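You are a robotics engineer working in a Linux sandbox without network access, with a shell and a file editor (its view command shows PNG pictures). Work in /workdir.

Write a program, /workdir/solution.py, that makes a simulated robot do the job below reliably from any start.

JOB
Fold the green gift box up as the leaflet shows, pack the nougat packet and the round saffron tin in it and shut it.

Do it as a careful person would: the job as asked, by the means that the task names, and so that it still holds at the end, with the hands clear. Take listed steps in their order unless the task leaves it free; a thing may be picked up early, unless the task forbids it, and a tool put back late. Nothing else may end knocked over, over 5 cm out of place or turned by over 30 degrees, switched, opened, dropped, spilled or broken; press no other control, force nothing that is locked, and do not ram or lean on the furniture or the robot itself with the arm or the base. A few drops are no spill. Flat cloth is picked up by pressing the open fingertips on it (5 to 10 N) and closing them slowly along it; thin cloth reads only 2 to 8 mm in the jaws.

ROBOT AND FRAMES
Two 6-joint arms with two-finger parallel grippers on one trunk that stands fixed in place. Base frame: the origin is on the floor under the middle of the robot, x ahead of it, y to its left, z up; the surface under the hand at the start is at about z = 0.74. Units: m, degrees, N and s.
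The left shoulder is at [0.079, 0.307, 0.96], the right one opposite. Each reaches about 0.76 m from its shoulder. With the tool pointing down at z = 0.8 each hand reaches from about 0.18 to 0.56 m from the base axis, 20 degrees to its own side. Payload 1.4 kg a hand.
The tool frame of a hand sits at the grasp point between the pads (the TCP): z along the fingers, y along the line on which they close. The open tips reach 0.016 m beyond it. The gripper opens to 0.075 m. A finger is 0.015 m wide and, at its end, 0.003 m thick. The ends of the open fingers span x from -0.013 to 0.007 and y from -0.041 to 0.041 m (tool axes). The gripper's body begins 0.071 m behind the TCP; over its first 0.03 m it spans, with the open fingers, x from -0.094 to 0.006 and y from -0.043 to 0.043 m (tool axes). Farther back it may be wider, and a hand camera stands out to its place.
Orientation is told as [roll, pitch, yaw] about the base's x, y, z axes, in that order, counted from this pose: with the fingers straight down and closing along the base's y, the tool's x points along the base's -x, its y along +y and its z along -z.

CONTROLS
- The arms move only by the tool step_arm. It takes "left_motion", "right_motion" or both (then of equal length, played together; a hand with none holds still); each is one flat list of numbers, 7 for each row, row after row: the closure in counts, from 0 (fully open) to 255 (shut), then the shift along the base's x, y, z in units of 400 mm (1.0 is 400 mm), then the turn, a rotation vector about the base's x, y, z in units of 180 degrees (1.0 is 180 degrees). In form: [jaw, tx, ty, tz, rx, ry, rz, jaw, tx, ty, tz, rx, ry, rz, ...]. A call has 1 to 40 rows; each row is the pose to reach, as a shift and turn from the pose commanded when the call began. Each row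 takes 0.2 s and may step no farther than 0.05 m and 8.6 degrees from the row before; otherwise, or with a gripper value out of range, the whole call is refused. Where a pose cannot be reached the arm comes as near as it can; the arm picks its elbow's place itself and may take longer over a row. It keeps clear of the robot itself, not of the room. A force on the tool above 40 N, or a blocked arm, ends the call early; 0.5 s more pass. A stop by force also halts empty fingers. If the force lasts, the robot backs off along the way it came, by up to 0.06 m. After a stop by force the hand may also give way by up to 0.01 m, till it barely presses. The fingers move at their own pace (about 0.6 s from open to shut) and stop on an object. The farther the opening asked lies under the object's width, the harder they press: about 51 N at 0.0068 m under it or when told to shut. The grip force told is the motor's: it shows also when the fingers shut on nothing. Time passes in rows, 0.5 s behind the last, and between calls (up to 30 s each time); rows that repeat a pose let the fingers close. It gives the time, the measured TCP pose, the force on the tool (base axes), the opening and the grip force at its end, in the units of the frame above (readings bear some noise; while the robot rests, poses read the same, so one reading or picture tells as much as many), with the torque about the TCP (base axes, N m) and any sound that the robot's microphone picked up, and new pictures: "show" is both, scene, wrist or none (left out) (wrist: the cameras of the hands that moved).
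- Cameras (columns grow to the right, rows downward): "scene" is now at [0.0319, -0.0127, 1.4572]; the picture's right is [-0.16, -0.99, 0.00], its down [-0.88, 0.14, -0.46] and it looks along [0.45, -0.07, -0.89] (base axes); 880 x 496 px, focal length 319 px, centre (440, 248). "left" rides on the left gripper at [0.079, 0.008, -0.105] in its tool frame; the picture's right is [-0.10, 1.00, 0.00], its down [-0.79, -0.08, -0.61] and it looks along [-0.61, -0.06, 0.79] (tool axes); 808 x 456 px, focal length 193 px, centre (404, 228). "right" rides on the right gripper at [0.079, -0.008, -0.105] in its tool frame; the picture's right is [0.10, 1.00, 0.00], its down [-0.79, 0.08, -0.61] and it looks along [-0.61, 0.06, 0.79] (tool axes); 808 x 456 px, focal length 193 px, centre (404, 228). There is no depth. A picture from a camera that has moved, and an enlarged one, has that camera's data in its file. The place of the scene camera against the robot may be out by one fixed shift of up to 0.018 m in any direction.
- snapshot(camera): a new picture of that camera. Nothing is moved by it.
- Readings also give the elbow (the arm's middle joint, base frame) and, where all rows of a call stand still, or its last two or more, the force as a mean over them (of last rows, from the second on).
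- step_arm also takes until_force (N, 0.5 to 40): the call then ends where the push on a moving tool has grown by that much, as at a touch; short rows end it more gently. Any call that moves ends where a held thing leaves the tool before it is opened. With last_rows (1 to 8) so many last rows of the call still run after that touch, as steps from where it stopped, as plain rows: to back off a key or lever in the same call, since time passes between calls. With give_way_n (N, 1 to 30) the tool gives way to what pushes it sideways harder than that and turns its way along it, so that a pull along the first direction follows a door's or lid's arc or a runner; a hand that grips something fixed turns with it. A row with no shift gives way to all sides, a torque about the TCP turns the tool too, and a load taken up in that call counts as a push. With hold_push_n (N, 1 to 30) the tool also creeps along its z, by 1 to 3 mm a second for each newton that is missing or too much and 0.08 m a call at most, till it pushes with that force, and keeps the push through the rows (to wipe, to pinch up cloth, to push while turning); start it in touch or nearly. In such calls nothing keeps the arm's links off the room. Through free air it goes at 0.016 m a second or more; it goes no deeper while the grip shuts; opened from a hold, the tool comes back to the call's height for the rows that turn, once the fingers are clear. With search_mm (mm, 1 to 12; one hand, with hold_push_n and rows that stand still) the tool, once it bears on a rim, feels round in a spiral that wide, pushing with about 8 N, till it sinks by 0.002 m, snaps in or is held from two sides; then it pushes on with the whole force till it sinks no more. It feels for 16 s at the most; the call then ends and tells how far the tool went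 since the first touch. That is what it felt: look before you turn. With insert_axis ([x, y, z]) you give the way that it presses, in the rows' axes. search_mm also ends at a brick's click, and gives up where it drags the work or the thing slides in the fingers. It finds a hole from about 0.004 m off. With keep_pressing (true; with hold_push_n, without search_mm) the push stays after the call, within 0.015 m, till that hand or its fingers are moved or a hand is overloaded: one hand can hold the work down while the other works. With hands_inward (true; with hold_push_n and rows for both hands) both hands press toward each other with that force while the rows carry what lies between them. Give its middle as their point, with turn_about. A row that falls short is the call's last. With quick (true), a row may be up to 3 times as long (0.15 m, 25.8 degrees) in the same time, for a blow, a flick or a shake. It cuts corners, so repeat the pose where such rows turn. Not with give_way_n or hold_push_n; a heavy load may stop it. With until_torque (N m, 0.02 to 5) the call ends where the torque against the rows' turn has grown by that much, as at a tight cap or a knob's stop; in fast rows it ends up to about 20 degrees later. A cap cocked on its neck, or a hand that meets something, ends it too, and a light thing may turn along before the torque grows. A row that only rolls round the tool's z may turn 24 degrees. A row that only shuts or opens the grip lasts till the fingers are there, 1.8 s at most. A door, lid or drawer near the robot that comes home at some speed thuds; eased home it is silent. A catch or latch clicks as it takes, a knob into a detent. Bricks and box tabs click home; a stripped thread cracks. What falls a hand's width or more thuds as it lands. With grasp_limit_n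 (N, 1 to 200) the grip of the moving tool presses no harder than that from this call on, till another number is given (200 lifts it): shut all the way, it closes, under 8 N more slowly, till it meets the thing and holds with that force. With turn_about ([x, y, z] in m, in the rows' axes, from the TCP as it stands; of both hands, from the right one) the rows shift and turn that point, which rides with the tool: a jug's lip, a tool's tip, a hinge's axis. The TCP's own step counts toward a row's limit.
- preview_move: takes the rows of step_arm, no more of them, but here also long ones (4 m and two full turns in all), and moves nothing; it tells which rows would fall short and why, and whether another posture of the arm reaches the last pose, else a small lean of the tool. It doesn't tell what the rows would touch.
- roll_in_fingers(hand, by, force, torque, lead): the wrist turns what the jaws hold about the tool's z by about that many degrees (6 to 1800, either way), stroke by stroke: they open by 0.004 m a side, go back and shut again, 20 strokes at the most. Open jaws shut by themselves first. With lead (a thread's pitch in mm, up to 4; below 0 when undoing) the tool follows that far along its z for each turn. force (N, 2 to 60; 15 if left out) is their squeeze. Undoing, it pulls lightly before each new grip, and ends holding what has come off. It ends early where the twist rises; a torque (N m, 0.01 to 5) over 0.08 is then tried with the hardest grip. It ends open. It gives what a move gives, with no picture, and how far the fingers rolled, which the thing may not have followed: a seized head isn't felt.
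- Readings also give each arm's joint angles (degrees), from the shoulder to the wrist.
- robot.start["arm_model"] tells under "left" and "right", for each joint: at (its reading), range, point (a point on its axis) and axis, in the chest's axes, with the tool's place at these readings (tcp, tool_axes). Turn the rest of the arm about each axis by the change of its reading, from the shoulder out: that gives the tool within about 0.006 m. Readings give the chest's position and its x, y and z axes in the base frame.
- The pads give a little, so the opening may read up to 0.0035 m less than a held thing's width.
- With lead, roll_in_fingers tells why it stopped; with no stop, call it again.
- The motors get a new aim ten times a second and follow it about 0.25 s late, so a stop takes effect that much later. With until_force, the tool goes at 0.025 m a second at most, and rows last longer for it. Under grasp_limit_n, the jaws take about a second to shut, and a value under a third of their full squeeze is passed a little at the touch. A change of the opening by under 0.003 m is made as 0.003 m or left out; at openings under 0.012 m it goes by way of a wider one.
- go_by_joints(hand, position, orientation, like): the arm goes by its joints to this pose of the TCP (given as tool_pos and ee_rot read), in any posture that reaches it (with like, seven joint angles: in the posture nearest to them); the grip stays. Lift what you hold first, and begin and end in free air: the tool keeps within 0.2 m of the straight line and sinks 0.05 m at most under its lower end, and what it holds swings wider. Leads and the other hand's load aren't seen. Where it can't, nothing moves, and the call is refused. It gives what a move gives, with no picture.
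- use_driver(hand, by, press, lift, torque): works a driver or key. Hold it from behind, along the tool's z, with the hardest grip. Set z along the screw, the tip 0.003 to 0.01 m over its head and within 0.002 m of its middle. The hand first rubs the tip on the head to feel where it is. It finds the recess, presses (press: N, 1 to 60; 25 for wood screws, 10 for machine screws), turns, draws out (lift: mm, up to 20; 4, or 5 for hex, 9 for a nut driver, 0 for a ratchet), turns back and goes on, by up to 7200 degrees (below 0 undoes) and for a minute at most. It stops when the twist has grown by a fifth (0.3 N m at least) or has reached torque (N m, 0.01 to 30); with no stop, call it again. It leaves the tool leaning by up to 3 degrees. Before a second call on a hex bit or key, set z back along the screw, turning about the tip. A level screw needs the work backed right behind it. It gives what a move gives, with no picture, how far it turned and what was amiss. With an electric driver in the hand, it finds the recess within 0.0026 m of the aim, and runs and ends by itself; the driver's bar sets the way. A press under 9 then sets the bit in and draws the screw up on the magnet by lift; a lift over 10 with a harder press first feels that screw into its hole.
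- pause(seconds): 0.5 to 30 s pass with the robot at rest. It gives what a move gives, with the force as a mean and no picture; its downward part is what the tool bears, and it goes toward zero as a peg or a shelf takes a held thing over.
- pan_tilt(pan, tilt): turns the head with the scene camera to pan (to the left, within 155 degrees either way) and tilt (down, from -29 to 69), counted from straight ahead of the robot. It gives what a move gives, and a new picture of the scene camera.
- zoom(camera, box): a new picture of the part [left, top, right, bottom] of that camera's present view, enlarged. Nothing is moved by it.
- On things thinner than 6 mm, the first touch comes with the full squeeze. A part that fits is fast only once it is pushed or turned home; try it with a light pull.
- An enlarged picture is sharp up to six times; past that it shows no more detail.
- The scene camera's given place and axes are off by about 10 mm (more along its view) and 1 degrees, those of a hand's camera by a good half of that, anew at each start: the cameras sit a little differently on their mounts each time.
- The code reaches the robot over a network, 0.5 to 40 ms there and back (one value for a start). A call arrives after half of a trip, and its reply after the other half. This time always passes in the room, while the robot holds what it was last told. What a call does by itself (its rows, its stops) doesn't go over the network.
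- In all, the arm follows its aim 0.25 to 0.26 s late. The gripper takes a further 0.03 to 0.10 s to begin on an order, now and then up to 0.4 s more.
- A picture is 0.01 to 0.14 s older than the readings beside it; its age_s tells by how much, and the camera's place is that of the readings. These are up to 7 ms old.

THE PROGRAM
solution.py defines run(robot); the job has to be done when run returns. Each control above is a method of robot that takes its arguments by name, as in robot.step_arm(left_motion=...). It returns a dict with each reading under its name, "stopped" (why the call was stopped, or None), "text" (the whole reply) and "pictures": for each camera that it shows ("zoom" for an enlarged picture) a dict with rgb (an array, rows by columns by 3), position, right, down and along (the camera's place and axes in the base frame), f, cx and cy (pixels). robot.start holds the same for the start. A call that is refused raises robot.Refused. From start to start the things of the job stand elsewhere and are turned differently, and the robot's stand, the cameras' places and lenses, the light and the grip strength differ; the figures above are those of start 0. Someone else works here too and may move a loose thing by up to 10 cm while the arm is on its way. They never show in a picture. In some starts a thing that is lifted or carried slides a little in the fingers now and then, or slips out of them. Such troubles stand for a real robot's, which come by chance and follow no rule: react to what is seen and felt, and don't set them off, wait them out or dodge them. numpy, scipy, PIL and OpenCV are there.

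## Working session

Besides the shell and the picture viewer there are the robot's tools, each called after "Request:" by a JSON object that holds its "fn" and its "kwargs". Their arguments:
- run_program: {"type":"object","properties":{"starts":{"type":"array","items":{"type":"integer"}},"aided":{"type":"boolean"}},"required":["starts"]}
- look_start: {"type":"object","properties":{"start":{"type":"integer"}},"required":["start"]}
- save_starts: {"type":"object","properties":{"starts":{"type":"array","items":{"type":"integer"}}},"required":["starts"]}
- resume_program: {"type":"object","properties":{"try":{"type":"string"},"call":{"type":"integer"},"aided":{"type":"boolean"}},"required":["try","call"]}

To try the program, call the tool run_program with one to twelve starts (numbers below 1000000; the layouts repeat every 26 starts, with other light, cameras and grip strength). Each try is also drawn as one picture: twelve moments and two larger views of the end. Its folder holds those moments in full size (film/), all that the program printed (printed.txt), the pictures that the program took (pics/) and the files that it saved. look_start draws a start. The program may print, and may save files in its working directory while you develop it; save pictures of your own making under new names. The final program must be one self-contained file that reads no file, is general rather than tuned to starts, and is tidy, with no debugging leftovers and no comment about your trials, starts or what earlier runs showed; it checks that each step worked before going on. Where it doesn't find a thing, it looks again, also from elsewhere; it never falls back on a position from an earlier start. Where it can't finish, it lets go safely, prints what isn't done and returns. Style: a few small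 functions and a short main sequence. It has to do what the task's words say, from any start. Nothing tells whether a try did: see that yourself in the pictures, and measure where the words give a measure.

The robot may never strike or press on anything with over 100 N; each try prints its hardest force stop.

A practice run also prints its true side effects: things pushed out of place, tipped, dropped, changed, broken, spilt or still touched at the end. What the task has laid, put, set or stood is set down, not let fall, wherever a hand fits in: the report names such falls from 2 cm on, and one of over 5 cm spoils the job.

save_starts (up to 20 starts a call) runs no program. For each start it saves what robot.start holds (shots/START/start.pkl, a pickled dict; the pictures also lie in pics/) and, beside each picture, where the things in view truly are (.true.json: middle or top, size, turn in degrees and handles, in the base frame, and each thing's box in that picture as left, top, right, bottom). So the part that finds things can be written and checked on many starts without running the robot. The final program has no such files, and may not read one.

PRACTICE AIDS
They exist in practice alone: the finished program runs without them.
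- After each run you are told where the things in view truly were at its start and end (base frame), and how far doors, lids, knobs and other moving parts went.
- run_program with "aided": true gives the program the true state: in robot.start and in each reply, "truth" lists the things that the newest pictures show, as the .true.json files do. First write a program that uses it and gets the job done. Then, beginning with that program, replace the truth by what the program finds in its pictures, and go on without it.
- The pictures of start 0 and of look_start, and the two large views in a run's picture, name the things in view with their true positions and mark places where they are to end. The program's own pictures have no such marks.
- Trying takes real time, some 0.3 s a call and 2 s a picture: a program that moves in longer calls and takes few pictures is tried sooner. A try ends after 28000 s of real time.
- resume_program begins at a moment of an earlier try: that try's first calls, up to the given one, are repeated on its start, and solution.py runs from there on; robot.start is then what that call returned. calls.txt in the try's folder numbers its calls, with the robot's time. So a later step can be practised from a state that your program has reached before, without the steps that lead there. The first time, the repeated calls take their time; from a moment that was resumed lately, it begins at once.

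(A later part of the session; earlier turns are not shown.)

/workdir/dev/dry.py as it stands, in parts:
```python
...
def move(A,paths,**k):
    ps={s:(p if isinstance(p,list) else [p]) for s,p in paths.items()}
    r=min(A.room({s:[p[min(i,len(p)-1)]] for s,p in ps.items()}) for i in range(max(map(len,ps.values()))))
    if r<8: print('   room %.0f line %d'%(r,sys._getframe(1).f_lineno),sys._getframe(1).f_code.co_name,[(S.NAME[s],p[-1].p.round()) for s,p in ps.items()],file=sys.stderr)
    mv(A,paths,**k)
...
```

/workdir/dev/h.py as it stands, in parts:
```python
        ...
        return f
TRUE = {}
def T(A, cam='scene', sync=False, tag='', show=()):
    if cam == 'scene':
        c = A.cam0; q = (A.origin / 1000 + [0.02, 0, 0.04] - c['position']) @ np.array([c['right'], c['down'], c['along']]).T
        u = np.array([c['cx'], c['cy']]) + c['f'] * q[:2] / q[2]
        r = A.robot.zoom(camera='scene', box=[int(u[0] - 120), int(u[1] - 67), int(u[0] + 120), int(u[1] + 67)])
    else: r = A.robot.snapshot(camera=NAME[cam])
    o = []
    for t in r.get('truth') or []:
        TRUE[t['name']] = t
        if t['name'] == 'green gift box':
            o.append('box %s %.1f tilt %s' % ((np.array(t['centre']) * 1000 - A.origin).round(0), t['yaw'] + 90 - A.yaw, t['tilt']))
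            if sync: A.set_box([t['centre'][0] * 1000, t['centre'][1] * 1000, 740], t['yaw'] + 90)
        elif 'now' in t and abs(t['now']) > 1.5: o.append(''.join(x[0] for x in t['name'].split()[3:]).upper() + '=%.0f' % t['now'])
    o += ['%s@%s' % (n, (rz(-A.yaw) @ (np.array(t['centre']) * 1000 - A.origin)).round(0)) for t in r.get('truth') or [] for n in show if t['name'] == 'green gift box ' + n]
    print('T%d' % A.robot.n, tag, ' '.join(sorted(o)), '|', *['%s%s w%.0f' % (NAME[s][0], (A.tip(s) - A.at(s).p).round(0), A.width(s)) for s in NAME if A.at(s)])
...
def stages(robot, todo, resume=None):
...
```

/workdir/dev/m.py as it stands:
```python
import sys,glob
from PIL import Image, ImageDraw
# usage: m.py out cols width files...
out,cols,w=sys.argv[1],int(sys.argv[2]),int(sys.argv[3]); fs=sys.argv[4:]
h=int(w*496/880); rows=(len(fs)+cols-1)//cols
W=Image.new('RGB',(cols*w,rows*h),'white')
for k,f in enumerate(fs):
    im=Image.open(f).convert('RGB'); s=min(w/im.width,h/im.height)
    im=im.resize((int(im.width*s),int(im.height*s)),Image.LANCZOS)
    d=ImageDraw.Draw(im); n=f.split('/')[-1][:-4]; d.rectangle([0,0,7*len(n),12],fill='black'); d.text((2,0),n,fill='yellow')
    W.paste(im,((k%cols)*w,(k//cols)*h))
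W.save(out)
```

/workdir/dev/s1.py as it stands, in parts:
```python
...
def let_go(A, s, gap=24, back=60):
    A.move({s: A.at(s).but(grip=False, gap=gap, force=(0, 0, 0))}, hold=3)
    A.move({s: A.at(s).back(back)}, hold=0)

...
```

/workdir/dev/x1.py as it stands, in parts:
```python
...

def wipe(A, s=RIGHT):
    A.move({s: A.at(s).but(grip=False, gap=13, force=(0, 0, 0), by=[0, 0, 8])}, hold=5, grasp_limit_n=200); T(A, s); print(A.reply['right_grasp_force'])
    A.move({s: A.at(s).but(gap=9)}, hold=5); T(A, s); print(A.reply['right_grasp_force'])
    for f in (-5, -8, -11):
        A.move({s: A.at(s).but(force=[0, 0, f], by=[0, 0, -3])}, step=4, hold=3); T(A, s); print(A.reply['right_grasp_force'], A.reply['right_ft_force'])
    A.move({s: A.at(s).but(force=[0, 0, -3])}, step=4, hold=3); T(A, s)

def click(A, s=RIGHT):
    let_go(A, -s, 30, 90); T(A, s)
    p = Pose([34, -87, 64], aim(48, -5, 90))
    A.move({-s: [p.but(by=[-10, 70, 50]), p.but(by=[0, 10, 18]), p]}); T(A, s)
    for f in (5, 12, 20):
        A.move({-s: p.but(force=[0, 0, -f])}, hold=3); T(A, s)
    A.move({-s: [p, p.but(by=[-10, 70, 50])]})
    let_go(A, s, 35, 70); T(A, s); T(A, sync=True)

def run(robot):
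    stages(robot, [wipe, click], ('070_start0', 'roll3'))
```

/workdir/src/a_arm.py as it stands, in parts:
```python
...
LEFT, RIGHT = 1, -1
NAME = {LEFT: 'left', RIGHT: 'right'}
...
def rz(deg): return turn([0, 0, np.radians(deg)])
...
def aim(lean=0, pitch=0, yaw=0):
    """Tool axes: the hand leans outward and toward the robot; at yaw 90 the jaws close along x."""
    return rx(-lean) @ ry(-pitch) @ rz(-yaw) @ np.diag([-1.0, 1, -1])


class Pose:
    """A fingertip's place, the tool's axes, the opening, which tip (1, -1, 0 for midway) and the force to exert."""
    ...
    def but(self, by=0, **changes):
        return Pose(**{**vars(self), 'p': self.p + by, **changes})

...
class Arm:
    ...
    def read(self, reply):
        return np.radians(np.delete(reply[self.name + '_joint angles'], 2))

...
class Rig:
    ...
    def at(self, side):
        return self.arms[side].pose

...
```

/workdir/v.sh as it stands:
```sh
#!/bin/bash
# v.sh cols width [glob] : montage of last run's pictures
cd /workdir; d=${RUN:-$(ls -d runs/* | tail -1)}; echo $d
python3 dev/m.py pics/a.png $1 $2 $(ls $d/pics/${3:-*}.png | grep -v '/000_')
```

```bash
cd /workdir && python3 - <<'E'
s=open('dev/x1.py').read()
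s=s[:s.index('def run(')]+'''
def run(robot):
    stages(robot, [wipe], ('070_start0', 'roll3'))
'''
s=s.replace("    A.move({s: A.at(s).but(force=[0, 0, -3])}, step=4, hold=3); T(A, s)\n","    A.move({s: A.at(s).but(force=[0, 0, -3])}, step=4, hold=3); T(A, s)\n    let_go(A, s, 35, 70); T(A, s)\n")
open('dev/x1.py','w').write(s)
E
./b.sh src/a_arm.py src/b_card.py dev/h.py dev/s1.py dev/s2.py dev/x1.py && python3 dev/dry.py
```

```text
[345, 50, 740.0]
ok
```

Request:
{"fn": "resume_program", "kwargs": {"try": "070_start0", "call": 288, "aided": true}}

```text
start 0: the program ran to its end; ended at 569 s after 16 calls; force stops 0; side effects: gift box left front ear is still touched; gift box left back ear is still touched; picture: runs/073_start0/film.png
truly, at the start (base frame, m): green gift box middle [0.345, 0.05, 0.741], turned -90.0 degrees; nougat packet middle [0.385, -0.315, 0.756], turned -75.0 degrees; green gift box inside top [0.349, 0.05, 0.743], turned -90.0 degrees; round saffron tin middle [0.296, -0.338, 0.756], turned -75.0 degrees; sweets board middle [0.339, -0.327, 0.744], turned -75.0 degrees; green gift box left inner wall middle [0.345, 0.238, 0.741], turned to 0.0 degrees (shut 90.0, open 0.0); green gift box left wall top middle [0.345, 0.206, 0.741], turned to 0.0 degrees (shut 90.0, open 0.0); green gift box right inner wall middle [0.345, -0.138, 0.741], turned to 0.0 degrees (shut 90.0, open 0.0); green gift box left outer wall middle [0.345, 0.173, 0.741], turned to -0.0 degrees (shut 90.0, open 0.0); green gift box right wall top middle [0.345, -0.106, 0.741], turned to 0.0 degrees (shut 90.0, open 0.0); green gift box left front ear middle [0.26, 0.165, 0.741], turned to -0.0 degrees (shut 90.0, open 0.0); green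 gift box right outer wall middle [0.345, -0.073, 0.741], turned to -0.0 degrees (shut 90.0, open 0.0); green gift box left back ear middle [0.43, 0.165, 0.741], turned to 0.0 degrees (shut 90.0, open 0.0); green gift box right back ear middle [0.43, -0.065, 0.741], turned to 0.0 degrees (shut 90.0, open 0.0); green gift box right front ear middle [0.26, -0.065, 0.741], turned to -0.0 degrees (shut 90.0, open 0.0); green gift box right lid wing middle [0.516, -0.054, 0.741], turned to 0.0 degrees (shut 90.0, open 0.0)
truly, at the end (base frame, m): green gift box middle [0.387, 0.134, 0.741], turned -84.0 degrees; nougat packet middle [0.385, -0.315, 0.756], turned -75.0 degrees; green gift box inside top [0.391, 0.135, 0.743], turned -84.0 degrees; green gift box left back ear middle [0.408, 0.227, 0.769], turned to 89.2 degrees (shut 90.0, open 0.0); green gift box left front ear middle [0.346, 0.221, 0.769], turned to 89.0 degrees (shut 90.0, open 0.0); green gift box left outer wall middle [0.374, 0.257, 0.742], turned to 0.2 degrees (shut 90.0, open 0.0); green gift box right inner wall middle [0.398, 0.032, 0.806], turned to 71.7 degrees (shut 90.0, open 0.0); green gift box right front ear middle [0.366, 0.041, 0.769], turned to 87.9 degrees (shut 90.0, open 0.0); green gift box left wall top middle [0.37, 0.289, 0.742], turned to 0.5 degrees (shut 90.0, open 0.0); green gift box right wall top middle [0.4, 0.005, 0.792], turned to 33.7 degrees (shut 90.0, open 0.0); green gift box right outer wall middle [0.399, 0.023, 0.765], turned to 52.1 degrees (shut 90.0, open 0.0); green gift box left inner wall middle [0.367, 0.321, 0.742], turned to -0.0 degrees (shut 90.0, open 0.0); green gift box back wall middle [0.442, 0.14, 0.771], turned to 91.6 degrees (shut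 90.0, open 0.0); green gift box front wall middle [0.331, 0.128, 0.771], turned to 91.5 degrees (shut 90.0, open 0.0); green gift box left lid wing middle [0.449, 0.245, 0.853], turned to -1.2 degrees (shut 90.0, open 0.0); green gift box right lid wing middle [0.472, 0.039, 0.853], turned to -3.1 degrees (shut 90.0, open 0.0)
truly, parts that move: green gift box left inner wall turns from 90 (shut) to 0 (open) degrees: 0 at the start, 0 to 0 on the way, -0 at the end; green gift box left wall top turns from 90 (shut) to 0 (open) degrees: 0 at the start, 0 to 0.5 on the way, 0.5 at the end; green gift box right inner wall turns from 90 (shut) to 0 (open) degrees: 0 at the start, 0 to 121.6 on the way, 71.7 at the end; green gift box left outer wall turns from 90 (shut) to 0 (open) degrees: -0 at the start, -0 to 0.2 on the way, 0.2 at the end; green gift box right wall top turns from 90 (shut) to 0 (open) degrees: 0 at the start, 0 to 61.4 on the way, 33.7 at the end; green gift box left front ear turns from 90 (shut) to 0 (open) degrees: -0 at the start, -0 to 89.1 on the way, 89 at the end; green gift box right outer wall turns from 90 (shut) to 0 (open) degrees: -0 at the start, -0 to 90.5 on the way, 52.1 at the end; green gift box left back ear turns from 90 (shut) to 0 (open) degrees: 0 at the start, 0 to 89.3 on the way, 89.2 at the end
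T290  BW=92 FW=91 L=-21 LBE=89 LFE=89 RFE=90 RIW=118 RLW=-3 ROW=90 RWT=54 box [0. 0. 1.] 0.0 tilt 0 | l[ 1. -0. -0.] w2 r[ 5. -2.  1.] w13
1.9
T292  BW=92 FW=91 L=-21 LBE=89 LFE=89 RFE=90 RIW=122 RLW=-3 ROW=90 RWT=56 box [0. 0. 2.] 0.0 tilt 0 | l[ 1. -0. -0.] w2 r[ 4. -0.  1.] w10
5.8
T294  BW=92 FW=91 L=-21 LBE=89 LFE=89 RFE=90 RIW=121 RLW=-3 ROW=90 RWT=58 box [0. 0. 1.] 0.0 tilt 0 | l[ 1. -0. -0.] w2 r[3. 0. 0.] w9
5.0 [-3.2, -2.5, 8.5]
  !295 ['stopped in row 5 (right hand): the held thing left the tool; the commanded pose is now the measured one']
T297  BW=92 FW=91 L=-21 LBE=89 LFE=89 RFE=90 RIW=119 RLW=-3 ROW=90 RWT=60 box [0. 0. 1.] 0.0 tilt 0 | l[ 1. -0. -0.] w2 r[ 1. -1. -7.] w9
4.2 [0.6, 1.0, 7.6]
T299  BW=92 FW=91 L=-21 LBE=89 LFE=89 RFE=90 RIW=119 RLW=-3 ROW=90 RWT=60 box [0. 0. 1.] 0.0 tilt 0 | l[ 1. -0. -0.] w2 r[ -1.   0. -14.] w9
5.4 [1.3, 2.1, 8.0]
T301  BW=92 FW=91 L=-21 LBE=89 LFE=89 RFE=90 RIW=119 RLW=-3 ROW=90 RWT=60 box [0. 0. 1.] 0.0 tilt 0 | l[ 1. -0. -0.] w2 r[  0.   0. -13.] w9
T304  BW=92 FW=92 LBE=89 LFE=89 RFE=88 RIW=72 RLW=-3 ROW=52 RWT=34 box [0. 0. 1.] 0.0 tilt 0 | l[ 2. -0. -0.] w2 r[-0.  1. -3.] w35
== wipe ends at call 304
```

```bash
cd /workdir && sed -i "s/upper() + '=%.0f' % t\['now'\]/upper() + '=%.*f' % (DEC, t['now'])/; s/^TRUE = {}/TRUE = {}; DEC = 0/" dev/h.py && python3 - <<'E'
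s=open('dev/x1.py').read()
s=s[:s.index('def run(')]+'''
DEC = 1
def wipe(A, s=RIGHT):
    A.move({-s: A.at(-s).but(grip=False, gap=16)}, hold=4); T(A, s)
    for gap in (13, 9.5), (14, 8.5):
        A.move({s: A.at(s).but(grip=False, gap=gap[0], force=(0, 0, 0))}, hold=4, grasp_limit_n=200)
        A.move({s: A.at(s).but(p=[-6, 90, 34], force=(0, 0, 2))}, hold=2); T(A, s)
        A.move({s: A.at(s).but(gap=gap[1], force=(0, 0, 0))}, hold=5); T(A, s); print(A.reply['right_grasp_force'])
        for f in (-6, -12):
            A.move({s: A.at(s).but(force=[0, 0, f], by=[0, 0, -5])}, step=4, hold=3); T(A, s); print(A.reply['right_grasp_force'], A.reply['right_ft_force'])
    let_go(A, s, 35, 70); T(A, s)

def run(robot):
    stages(robot, [wipe], ('070_start0', 'roll3'))
'''
open('dev/x1.py','w').write(s)
E
./b.sh src/a_arm.py src/b_card.py dev/h.py dev/s1.py dev/s2.py dev/x1.py && python3 dev/dry.py
```

```text
[345, 50, 740.0]
ok
```

Request:
{"fn": "resume_program", "kwargs": {"try": "070_start0", "call": 288, "aided": true}}

```text
start 0: the program ran to its end; ended at 580 s after 25 calls; force stops 0; side effects: gift box is still touched; gift box left front ear is still touched; gift box right inner is still touched; picture: runs/074_start0/film.png
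truly, at the start (base frame, m): green gift box middle [0.345, 0.05, 0.741], turned -90.0 degrees; nougat packet middle [0.385, -0.315, 0.756], turned -75.0 degrees; green gift box inside top [0.349, 0.05, 0.743], turned -90.0 degrees; round saffron tin middle [0.296, -0.338, 0.756], turned -75.0 degrees; sweets board middle [0.339, -0.327, 0.744], turned -75.0 degrees; green gift box left inner wall middle [0.345, 0.238, 0.741], turned to 0.0 degrees (shut 90.0, open 0.0); green gift box left wall top middle [0.345, 0.206, 0.741], turned to 0.0 degrees (shut 90.0, open 0.0); green gift box right inner wall middle [0.345, -0.138, 0.741], turned to 0.0 degrees (shut 90.0, open 0.0); green gift box left outer wall middle [0.345, 0.173, 0.741], turned to -0.0 degrees (shut 90.0, open 0.0); green gift box right wall top middle [0.345, -0.106, 0.741], turned to 0.0 degrees (shut 90.0, open 0.0); green gift box left front ear middle [0.26, 0.165, 0.741], turned to -0.0 degrees (shut 90.0, open 0.0); green gift box right outer wall middle [0.345, -0.073, 0.741], turned to -0.0 degrees (shut 90.0, open 0.0); green gift box left back ear middle [0.43, 0.165, 0.741], turned to 0.0 degrees (shut 90.0, open 0.0); green gift box right back ear middle [0.43, -0.065, 0.741], turned to 0.0 degrees (shut 90.0, open 0.0); green gift box right front ear middle [0.26, -0.065, 0.741], turned to -0.0 degrees (shut 90.0, open 0.0); green gift box right lid wing middle [0.516, -0.054, 0.741], turned to 0.0 degrees (shut 90.0, open 0.0)
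truly, at the end (base frame, m): green gift box middle [0.385, 0.133, 0.741], turned -84.0 degrees; nougat packet middle [0.385, -0.315, 0.756], turned -75.0 degrees; green gift box inside top [0.389, 0.133, 0.743], turned -84.0 degrees; green gift box left back ear middle [0.407, 0.23, 0.769], turned to 79.5 degrees (shut 90.0, open 0.0); green gift box left outer wall middle [0.373, 0.255, 0.742], turned to 0.6 degrees (shut 90.0, open 0.0); green gift box left front ear middle [0.342, 0.225, 0.771], turned to 77.1 degrees (shut 90.0, open 0.0); green gift box right inner wall middle [0.395, 0.031, 0.805], turned to 72.8 degrees (shut 90.0, open 0.0); green gift box right front ear middle [0.361, 0.038, 0.771], turned to 84.1 degrees (shut 90.0, open 0.0); green gift box left wall top middle [0.37, 0.288, 0.742], turned to 0.5 degrees (shut 90.0, open 0.0); green gift box right wall top middle [0.398, 0.004, 0.792], turned to 34.2 degrees (shut 90.0, open 0.0); green gift box right outer wall middle [0.396, 0.022, 0.765], turned to 52.1 degrees (shut 90.0, open 0.0); green gift box left inner wall middle [0.367, 0.32, 0.743], turned to -0.0 degrees (shut 90.0, open 0.0); green gift box back wall middle [0.441, 0.138, 0.771], turned to 91.1 degrees (shut 90.0, open 0.0); green gift box front wall middle [0.327, 0.127, 0.771], turned to 86.6 degrees (shut 90.0, open 0.0); green gift box left lid wing middle [0.45, 0.243, 0.853], turned to -1.2 degrees (shut 90.0, open 0.0); green gift box right lid wing middle [0.47, 0.037, 0.853], turned to -3.1 degrees (shut 90.0, open 0.0)
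truly, parts that move: green gift box left inner wall turns from 90 (shut) to 0 (open) degrees: 0 at the start, 0 to 0 on the way, -0 at the end; green gift box left wall top turns from 90 (shut) to 0 (open) degrees: 0 at the start, 0 to 0.5 on the way, 0.5 at the end; green gift box right inner wall turns from 90 (shut) to 0 (open) degrees: 0 at the start, 0 to 121.2 on the way, 72.8 at the end; green gift box left outer wall turns from 90 (shut) to 0 (open) degrees: -0 at the start, -0 to 2.9 on the way, 0.6 at the end; green gift box right wall top turns from 90 (shut) to 0 (open) degrees: 0 at the start, 0 to 61.4 on the way, 34.2 at the end; green gift box left front ear turns from 90 (shut) to 0 (open) degrees: -0 at the start, -0 to 88.9 on the way, 77.1 at the end; green gift box right outer wall turns from 90 (shut) to 0 (open) degrees: -0 at the start, -0 to 90.4 on the way, 52.1 at the end; green gift box left back ear turns from 90 (shut) to 0 (open) degrees: 0 at the start, 0 to 89 on the way, 79.5 at the end
T290  BW=91.5 FW=91.4 L=-21.0 LBE=79.5 LFE=77.4 RFE=89.9 RIW=118.4 RLW=-3.1 ROW=90.4 RWT=61.2 box [0. 0. 2.] 0.0 tilt 0 | l[ 0.  4. -1.] w16 r[ 7. -0.  5.] w8
T293  BW=91.3 FW=89.3 L=-21.0 LBE=79.6 LFE=79.3 LOW=2.7 RFE=89.6 RIW=117.0 RLW=-3.1 ROW=90.1 RWT=57.3 box [0. 0. 6.] 0.0 tilt 3 | l[ 1.  3. -1.] w16 r[ 7. -3.  5.] w12
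T295  BW=91.2 FW=89.3 L=-21.0 LBE=79.7 LFE=79.4 LOW=2.7 RFE=90.0 RIW=120.2 RLW=-3.1 ROW=90.4 RWT=58.0 box [-1.  0.  6.] 0.0 tilt 3 | l[ 1.  3. -1.] w16 r[ 6. -2.  5.] w10
5.8
  !296 ['stopped in row 5 (right hand): the held thing left the tool; the commanded pose is now the measured one']
T298  BW=91.2 FW=89.3 L=-21.0 LBE=79.5 LFE=77.3 RFE=90.0 RIW=119.2 RLW=-3.1 ROW=90.4 RWT=60.4 box [-1.  0.  1.] 0.0 tilt 0 | l[ 1.  3. -1.] w16 r[ 2. -1. -8.] w9
3.5 [2.2, 2.5, 4.7]
T300  BW=91.2 FW=89.3 L=-21.0 LBE=79.5 LFE=77.3 RFE=90.0 RIW=119.1 RLW=-3.1 ROW=90.4 RWT=60.5 box [-1.  0.  1.] 0.0 tilt 0 | l[ 1.  3. -1.] w16 r[ -5.   0. -19.] w10
4.1 [1.7, 1.8, 6.2]
T303  BW=91.1 FW=88.4 L=-21.0 LBE=79.9 LFE=79.6 LOW=2.9 RFE=89.7 RIW=119.1 RLW=-3.1 ROW=90.1 RWT=53.6 box [-1.  0.  6.] 0.0 tilt 3 | l[ 1.  3. -1.] w16 r[ 2. -4.  4.] w14
T305  BW=91.1 FW=88.4 L=-21.2 LBE=79.6 LFE=79.4 LOW=2.8 RFE=90.0 RIW=121.2 RLW=-3.1 ROW=90.4 RWT=57.0 box [-1.  0.  6.] 0.0 tilt 3 | l[ 1.  3. -1.] w16 r[ 0. -1.  3.] w10
9.4
  !306 ['stopped in row 6 (right hand): the held thing left the tool; the commanded pose is now the measured one']
T308  BW=91.1 FW=88.4 L=-21.2 LBE=79.5 LFE=77.2 RFE=89.9 RIW=120.0 RLW=-3.1 ROW=90.4 RWT=59.5 box [-1. -1.  1.] 0.0 tilt 0 | l[ 1.  3. -1.] w16 r[-1.  1. -4.] w8
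50.6 [-0.6, 0.0, 8.2]
T310  BW=91.1 FW=88.4 L=-21.2 LBE=79.5 LFE=77.2 RFE=89.9 RIW=120.0 RLW=-3.1 ROW=90.4 RWT=59.5 box [-1. -1.  1.] 0.0 tilt 0 | l[ 1.  2. -2.] w16 r[-2.  1. -1.] w8
50.7 [-1.5, 0.4, 16.1]
T313  BW=91.1 FW=86.6 LBE=79.5 LFE=77.1 RFE=84.1 RIW=72.8 RLW=-3.1 ROW=52.1 RWT=34.2 box [-2. -1.  1.] 0.0 tilt 0 | l[ 1.  2. -2.] w16 r[ 1.  2. -3.] w36
== wipe ends at call 313
```

```bash
cd /workdir && python3 - <<'E'
s=open('dev/x1.py').read()
s=s[:s.index('def run(')]+'''
def Z(A, s, p, half=40):
    c = A.robot.snapshot(camera=NAME[s])['pictures']; c = c.get(NAME[s])
    if c is None: return
    q = ((A.origin + rz(A.yaw) @ p) / 1000 - c['position']) @ np.array([c['right'], c['down'], c['along']]).T
    u = np.array([c['cx'], c['cy']]) + c['f'] * q[:2] / q[2]
    A.robot.zoom(camera=NAME[s], box=[int(u[0] - 67), int(u[1] - 38), int(u[0] + 67), int(u[1] + 38)])
def peek(A, s=RIGHT):
    let_go(A, -s, 30, 70)
    A.move({-s: Pose([0, 40, 70], aim(25, 0, 90), 70)}, swing=True); T(A, s)
    Z(A, -s, np.array([30, -86, 5])); Z(A, -s, np.array([-30, -86, 5]))
    Z(A, s, np.array([-55, -89, 60]))

def run(robot):
    stages(robot, [peek], ('070_start0', 'roll3'))
'''
open('dev/x1.py','w').write(s)
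E
./b.sh src/a_arm.py src/b_card.py dev/h.py dev/s1.py dev/s2.py dev/x1.py && python3 dev/dry.py
```

```text
[345, 50, 740.0]
   room 8 line 707 peek [('left', array([ 0., 40., 70.]))]
ok
```

Request:
{"fn": "resume_program", "kwargs": {"try": "070_start0", "call": 288, "aided": true}}

```text
start 0: the program ran to its end; ended at 563 s after 10 calls; force stops 0; side effects: gift box right side is still touched; gift box right inner is still touched; picture: runs/075_start0/film.png
truly, at the start (base frame, m): green gift box middle [0.345, 0.05, 0.741], turned -90.0 degrees; nougat packet middle [0.385, -0.315, 0.756], turned -75.0 degrees; green gift box inside top [0.349, 0.05, 0.743], turned -90.0 degrees; round saffron tin middle [0.296, -0.338, 0.756], turned -75.0 degrees; sweets board middle [0.339, -0.327, 0.744], turned -75.0 degrees; green gift box left inner wall middle [0.345, 0.238, 0.741], turned to 0.0 degrees (shut 90.0, open 0.0); green gift box left wall top middle [0.345, 0.206, 0.741], turned to 0.0 degrees (shut 90.0, open 0.0); green gift box right inner wall middle [0.345, -0.138, 0.741], turned to 0.0 degrees (shut 90.0, open 0.0); green gift box left outer wall middle [0.345, 0.173, 0.741], turned to -0.0 degrees (shut 90.0, open 0.0); green gift box right wall top middle [0.345, -0.106, 0.741], turned to 0.0 degrees (shut 90.0, open 0.0); green gift box left front ear middle [0.26, 0.165, 0.741], turned to -0.0 degrees (shut 90.0, open 0.0); green gift box right outer wall middle [0.345, -0.073, 0.741], turned to -0.0 degrees (shut 90.0, open 0.0); green gift box left back ear middle [0.43, 0.165, 0.741], turned to 0.0 degrees (shut 90.0, open 0.0); green gift box right back ear middle [0.43, -0.065, 0.741], turned to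 0.0 degrees (shut 90.0, open 0.0); green gift box right front ear middle [0.26, -0.065, 0.741], turned to -0.0 degrees (shut 90.0, open 0.0); green gift box right lid wing middle [0.516, -0.054, 0.741], turned to 0.0 degrees (shut 90.0, open 0.0)
truly, at the end (base frame, m): green gift box middle [0.387, 0.134, 0.742], turned -84.0 degrees; green gift box inside top [0.391, 0.134, 0.743], turned -84.0 degrees; round saffron tin middle [0.296, -0.338, 0.756], turned -75.0 degrees; green gift box right inner wall middle [0.396, 0.048, 0.775], turned to 118.8 degrees (shut 90.0, open 0.0); green gift box right outer wall middle [0.397, 0.042, 0.771], turned to 90.4 degrees (shut 90.0, open 0.0); green gift box right wall top middle [0.397, 0.045, 0.802], turned to 60.8 degrees (shut 90.0, open 0.0); green gift box right front ear middle [0.366, 0.041, 0.769], turned to 89.9 degrees (shut 90.0, open 0.0); green gift box right back ear middle [0.427, 0.048, 0.769], turned to 89.9 degrees (shut 90.0, open 0.0); green gift box left front ear middle [0.345, 0.226, 0.769], turned to 76.1 degrees (shut 90.0, open 0.0); green gift box left back ear middle [0.407, 0.231, 0.769], turned to 79.5 degrees (shut 90.0, open 0.0); green gift box front wall middle [0.331, 0.128, 0.771], turned to 91.4 degrees (shut 90.0, open 0.0); green gift box back wall middle [0.442, 0.14, 0.771], turned to 91.4 degrees (shut 90.0, open 0.0); green gift box lid middle [0.46, 0.142, 0.852], turned to -21.2 degrees (shut 90.0, open 0.0); green gift box left lid wing middle [0.449, 0.245, 0.853], turned to -1.2 degrees (shut 90.0, open 0.0); green gift box right lid wing middle [0.473, 0.039, 0.853], turned to -3.1 degrees (shut 90.0, open 0.0); green gift box left outer wall middle [0.373, 0.256, 0.742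], turned to 0.0 degrees (shut 90.0, open 0.0)
truly, parts that move: green gift box left inner wall turns from 90 (shut) to 0 (open) degrees: 0 at the start, 0 to 0 on the way, -0 at the end; green gift box left wall top turns from 90 (shut) to 0 (open) degrees: 0 at the start, 0 to 0.5 on the way, 0.5 at the end; green gift box right inner wall turns from 90 (shut) to 0 (open) degrees: 0 at the start, 0 to 118.8 on the way, 118.8 at the end; green gift box left outer wall turns from 90 (shut) to 0 (open) degrees: -0 at the start, -0 to 0.2 on the way, 0 at the end; green gift box right wall top turns from 90 (shut) to 0 (open) degrees: 0 at the start, 0 to 61.4 on the way, 60.8 at the end; green gift box left front ear turns from 90 (shut) to 0 (open) degrees: -0 at the start, -0 to 88.9 on the way, 76.1 at the end; green gift box right outer wall turns from 90 (shut) to 0 (open) degrees: -0 at the start, -0 to 90.4 on the way, 90.4 at the end; green gift box left back ear turns from 90 (shut) to 0 (open) degrees: 0 at the start, 0 to 89 on the way, 79.5 at the end
T292  BW=91.4 FW=91.4 L=-21.2 LBE=79.5 LFE=76.1 RFE=89.9 RIW=118.8 RLW=-3.1 ROW=90.4 RWT=60.8 box [0. 0. 2.] 0.0 tilt 0 | l[-3. -0. -2.] w70 r[6. 0. 5.] w8
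== peek ends at call 298
```

```bash
cd /workdir && ./v.sh 2 900
```

```text
runs/075_start0
```

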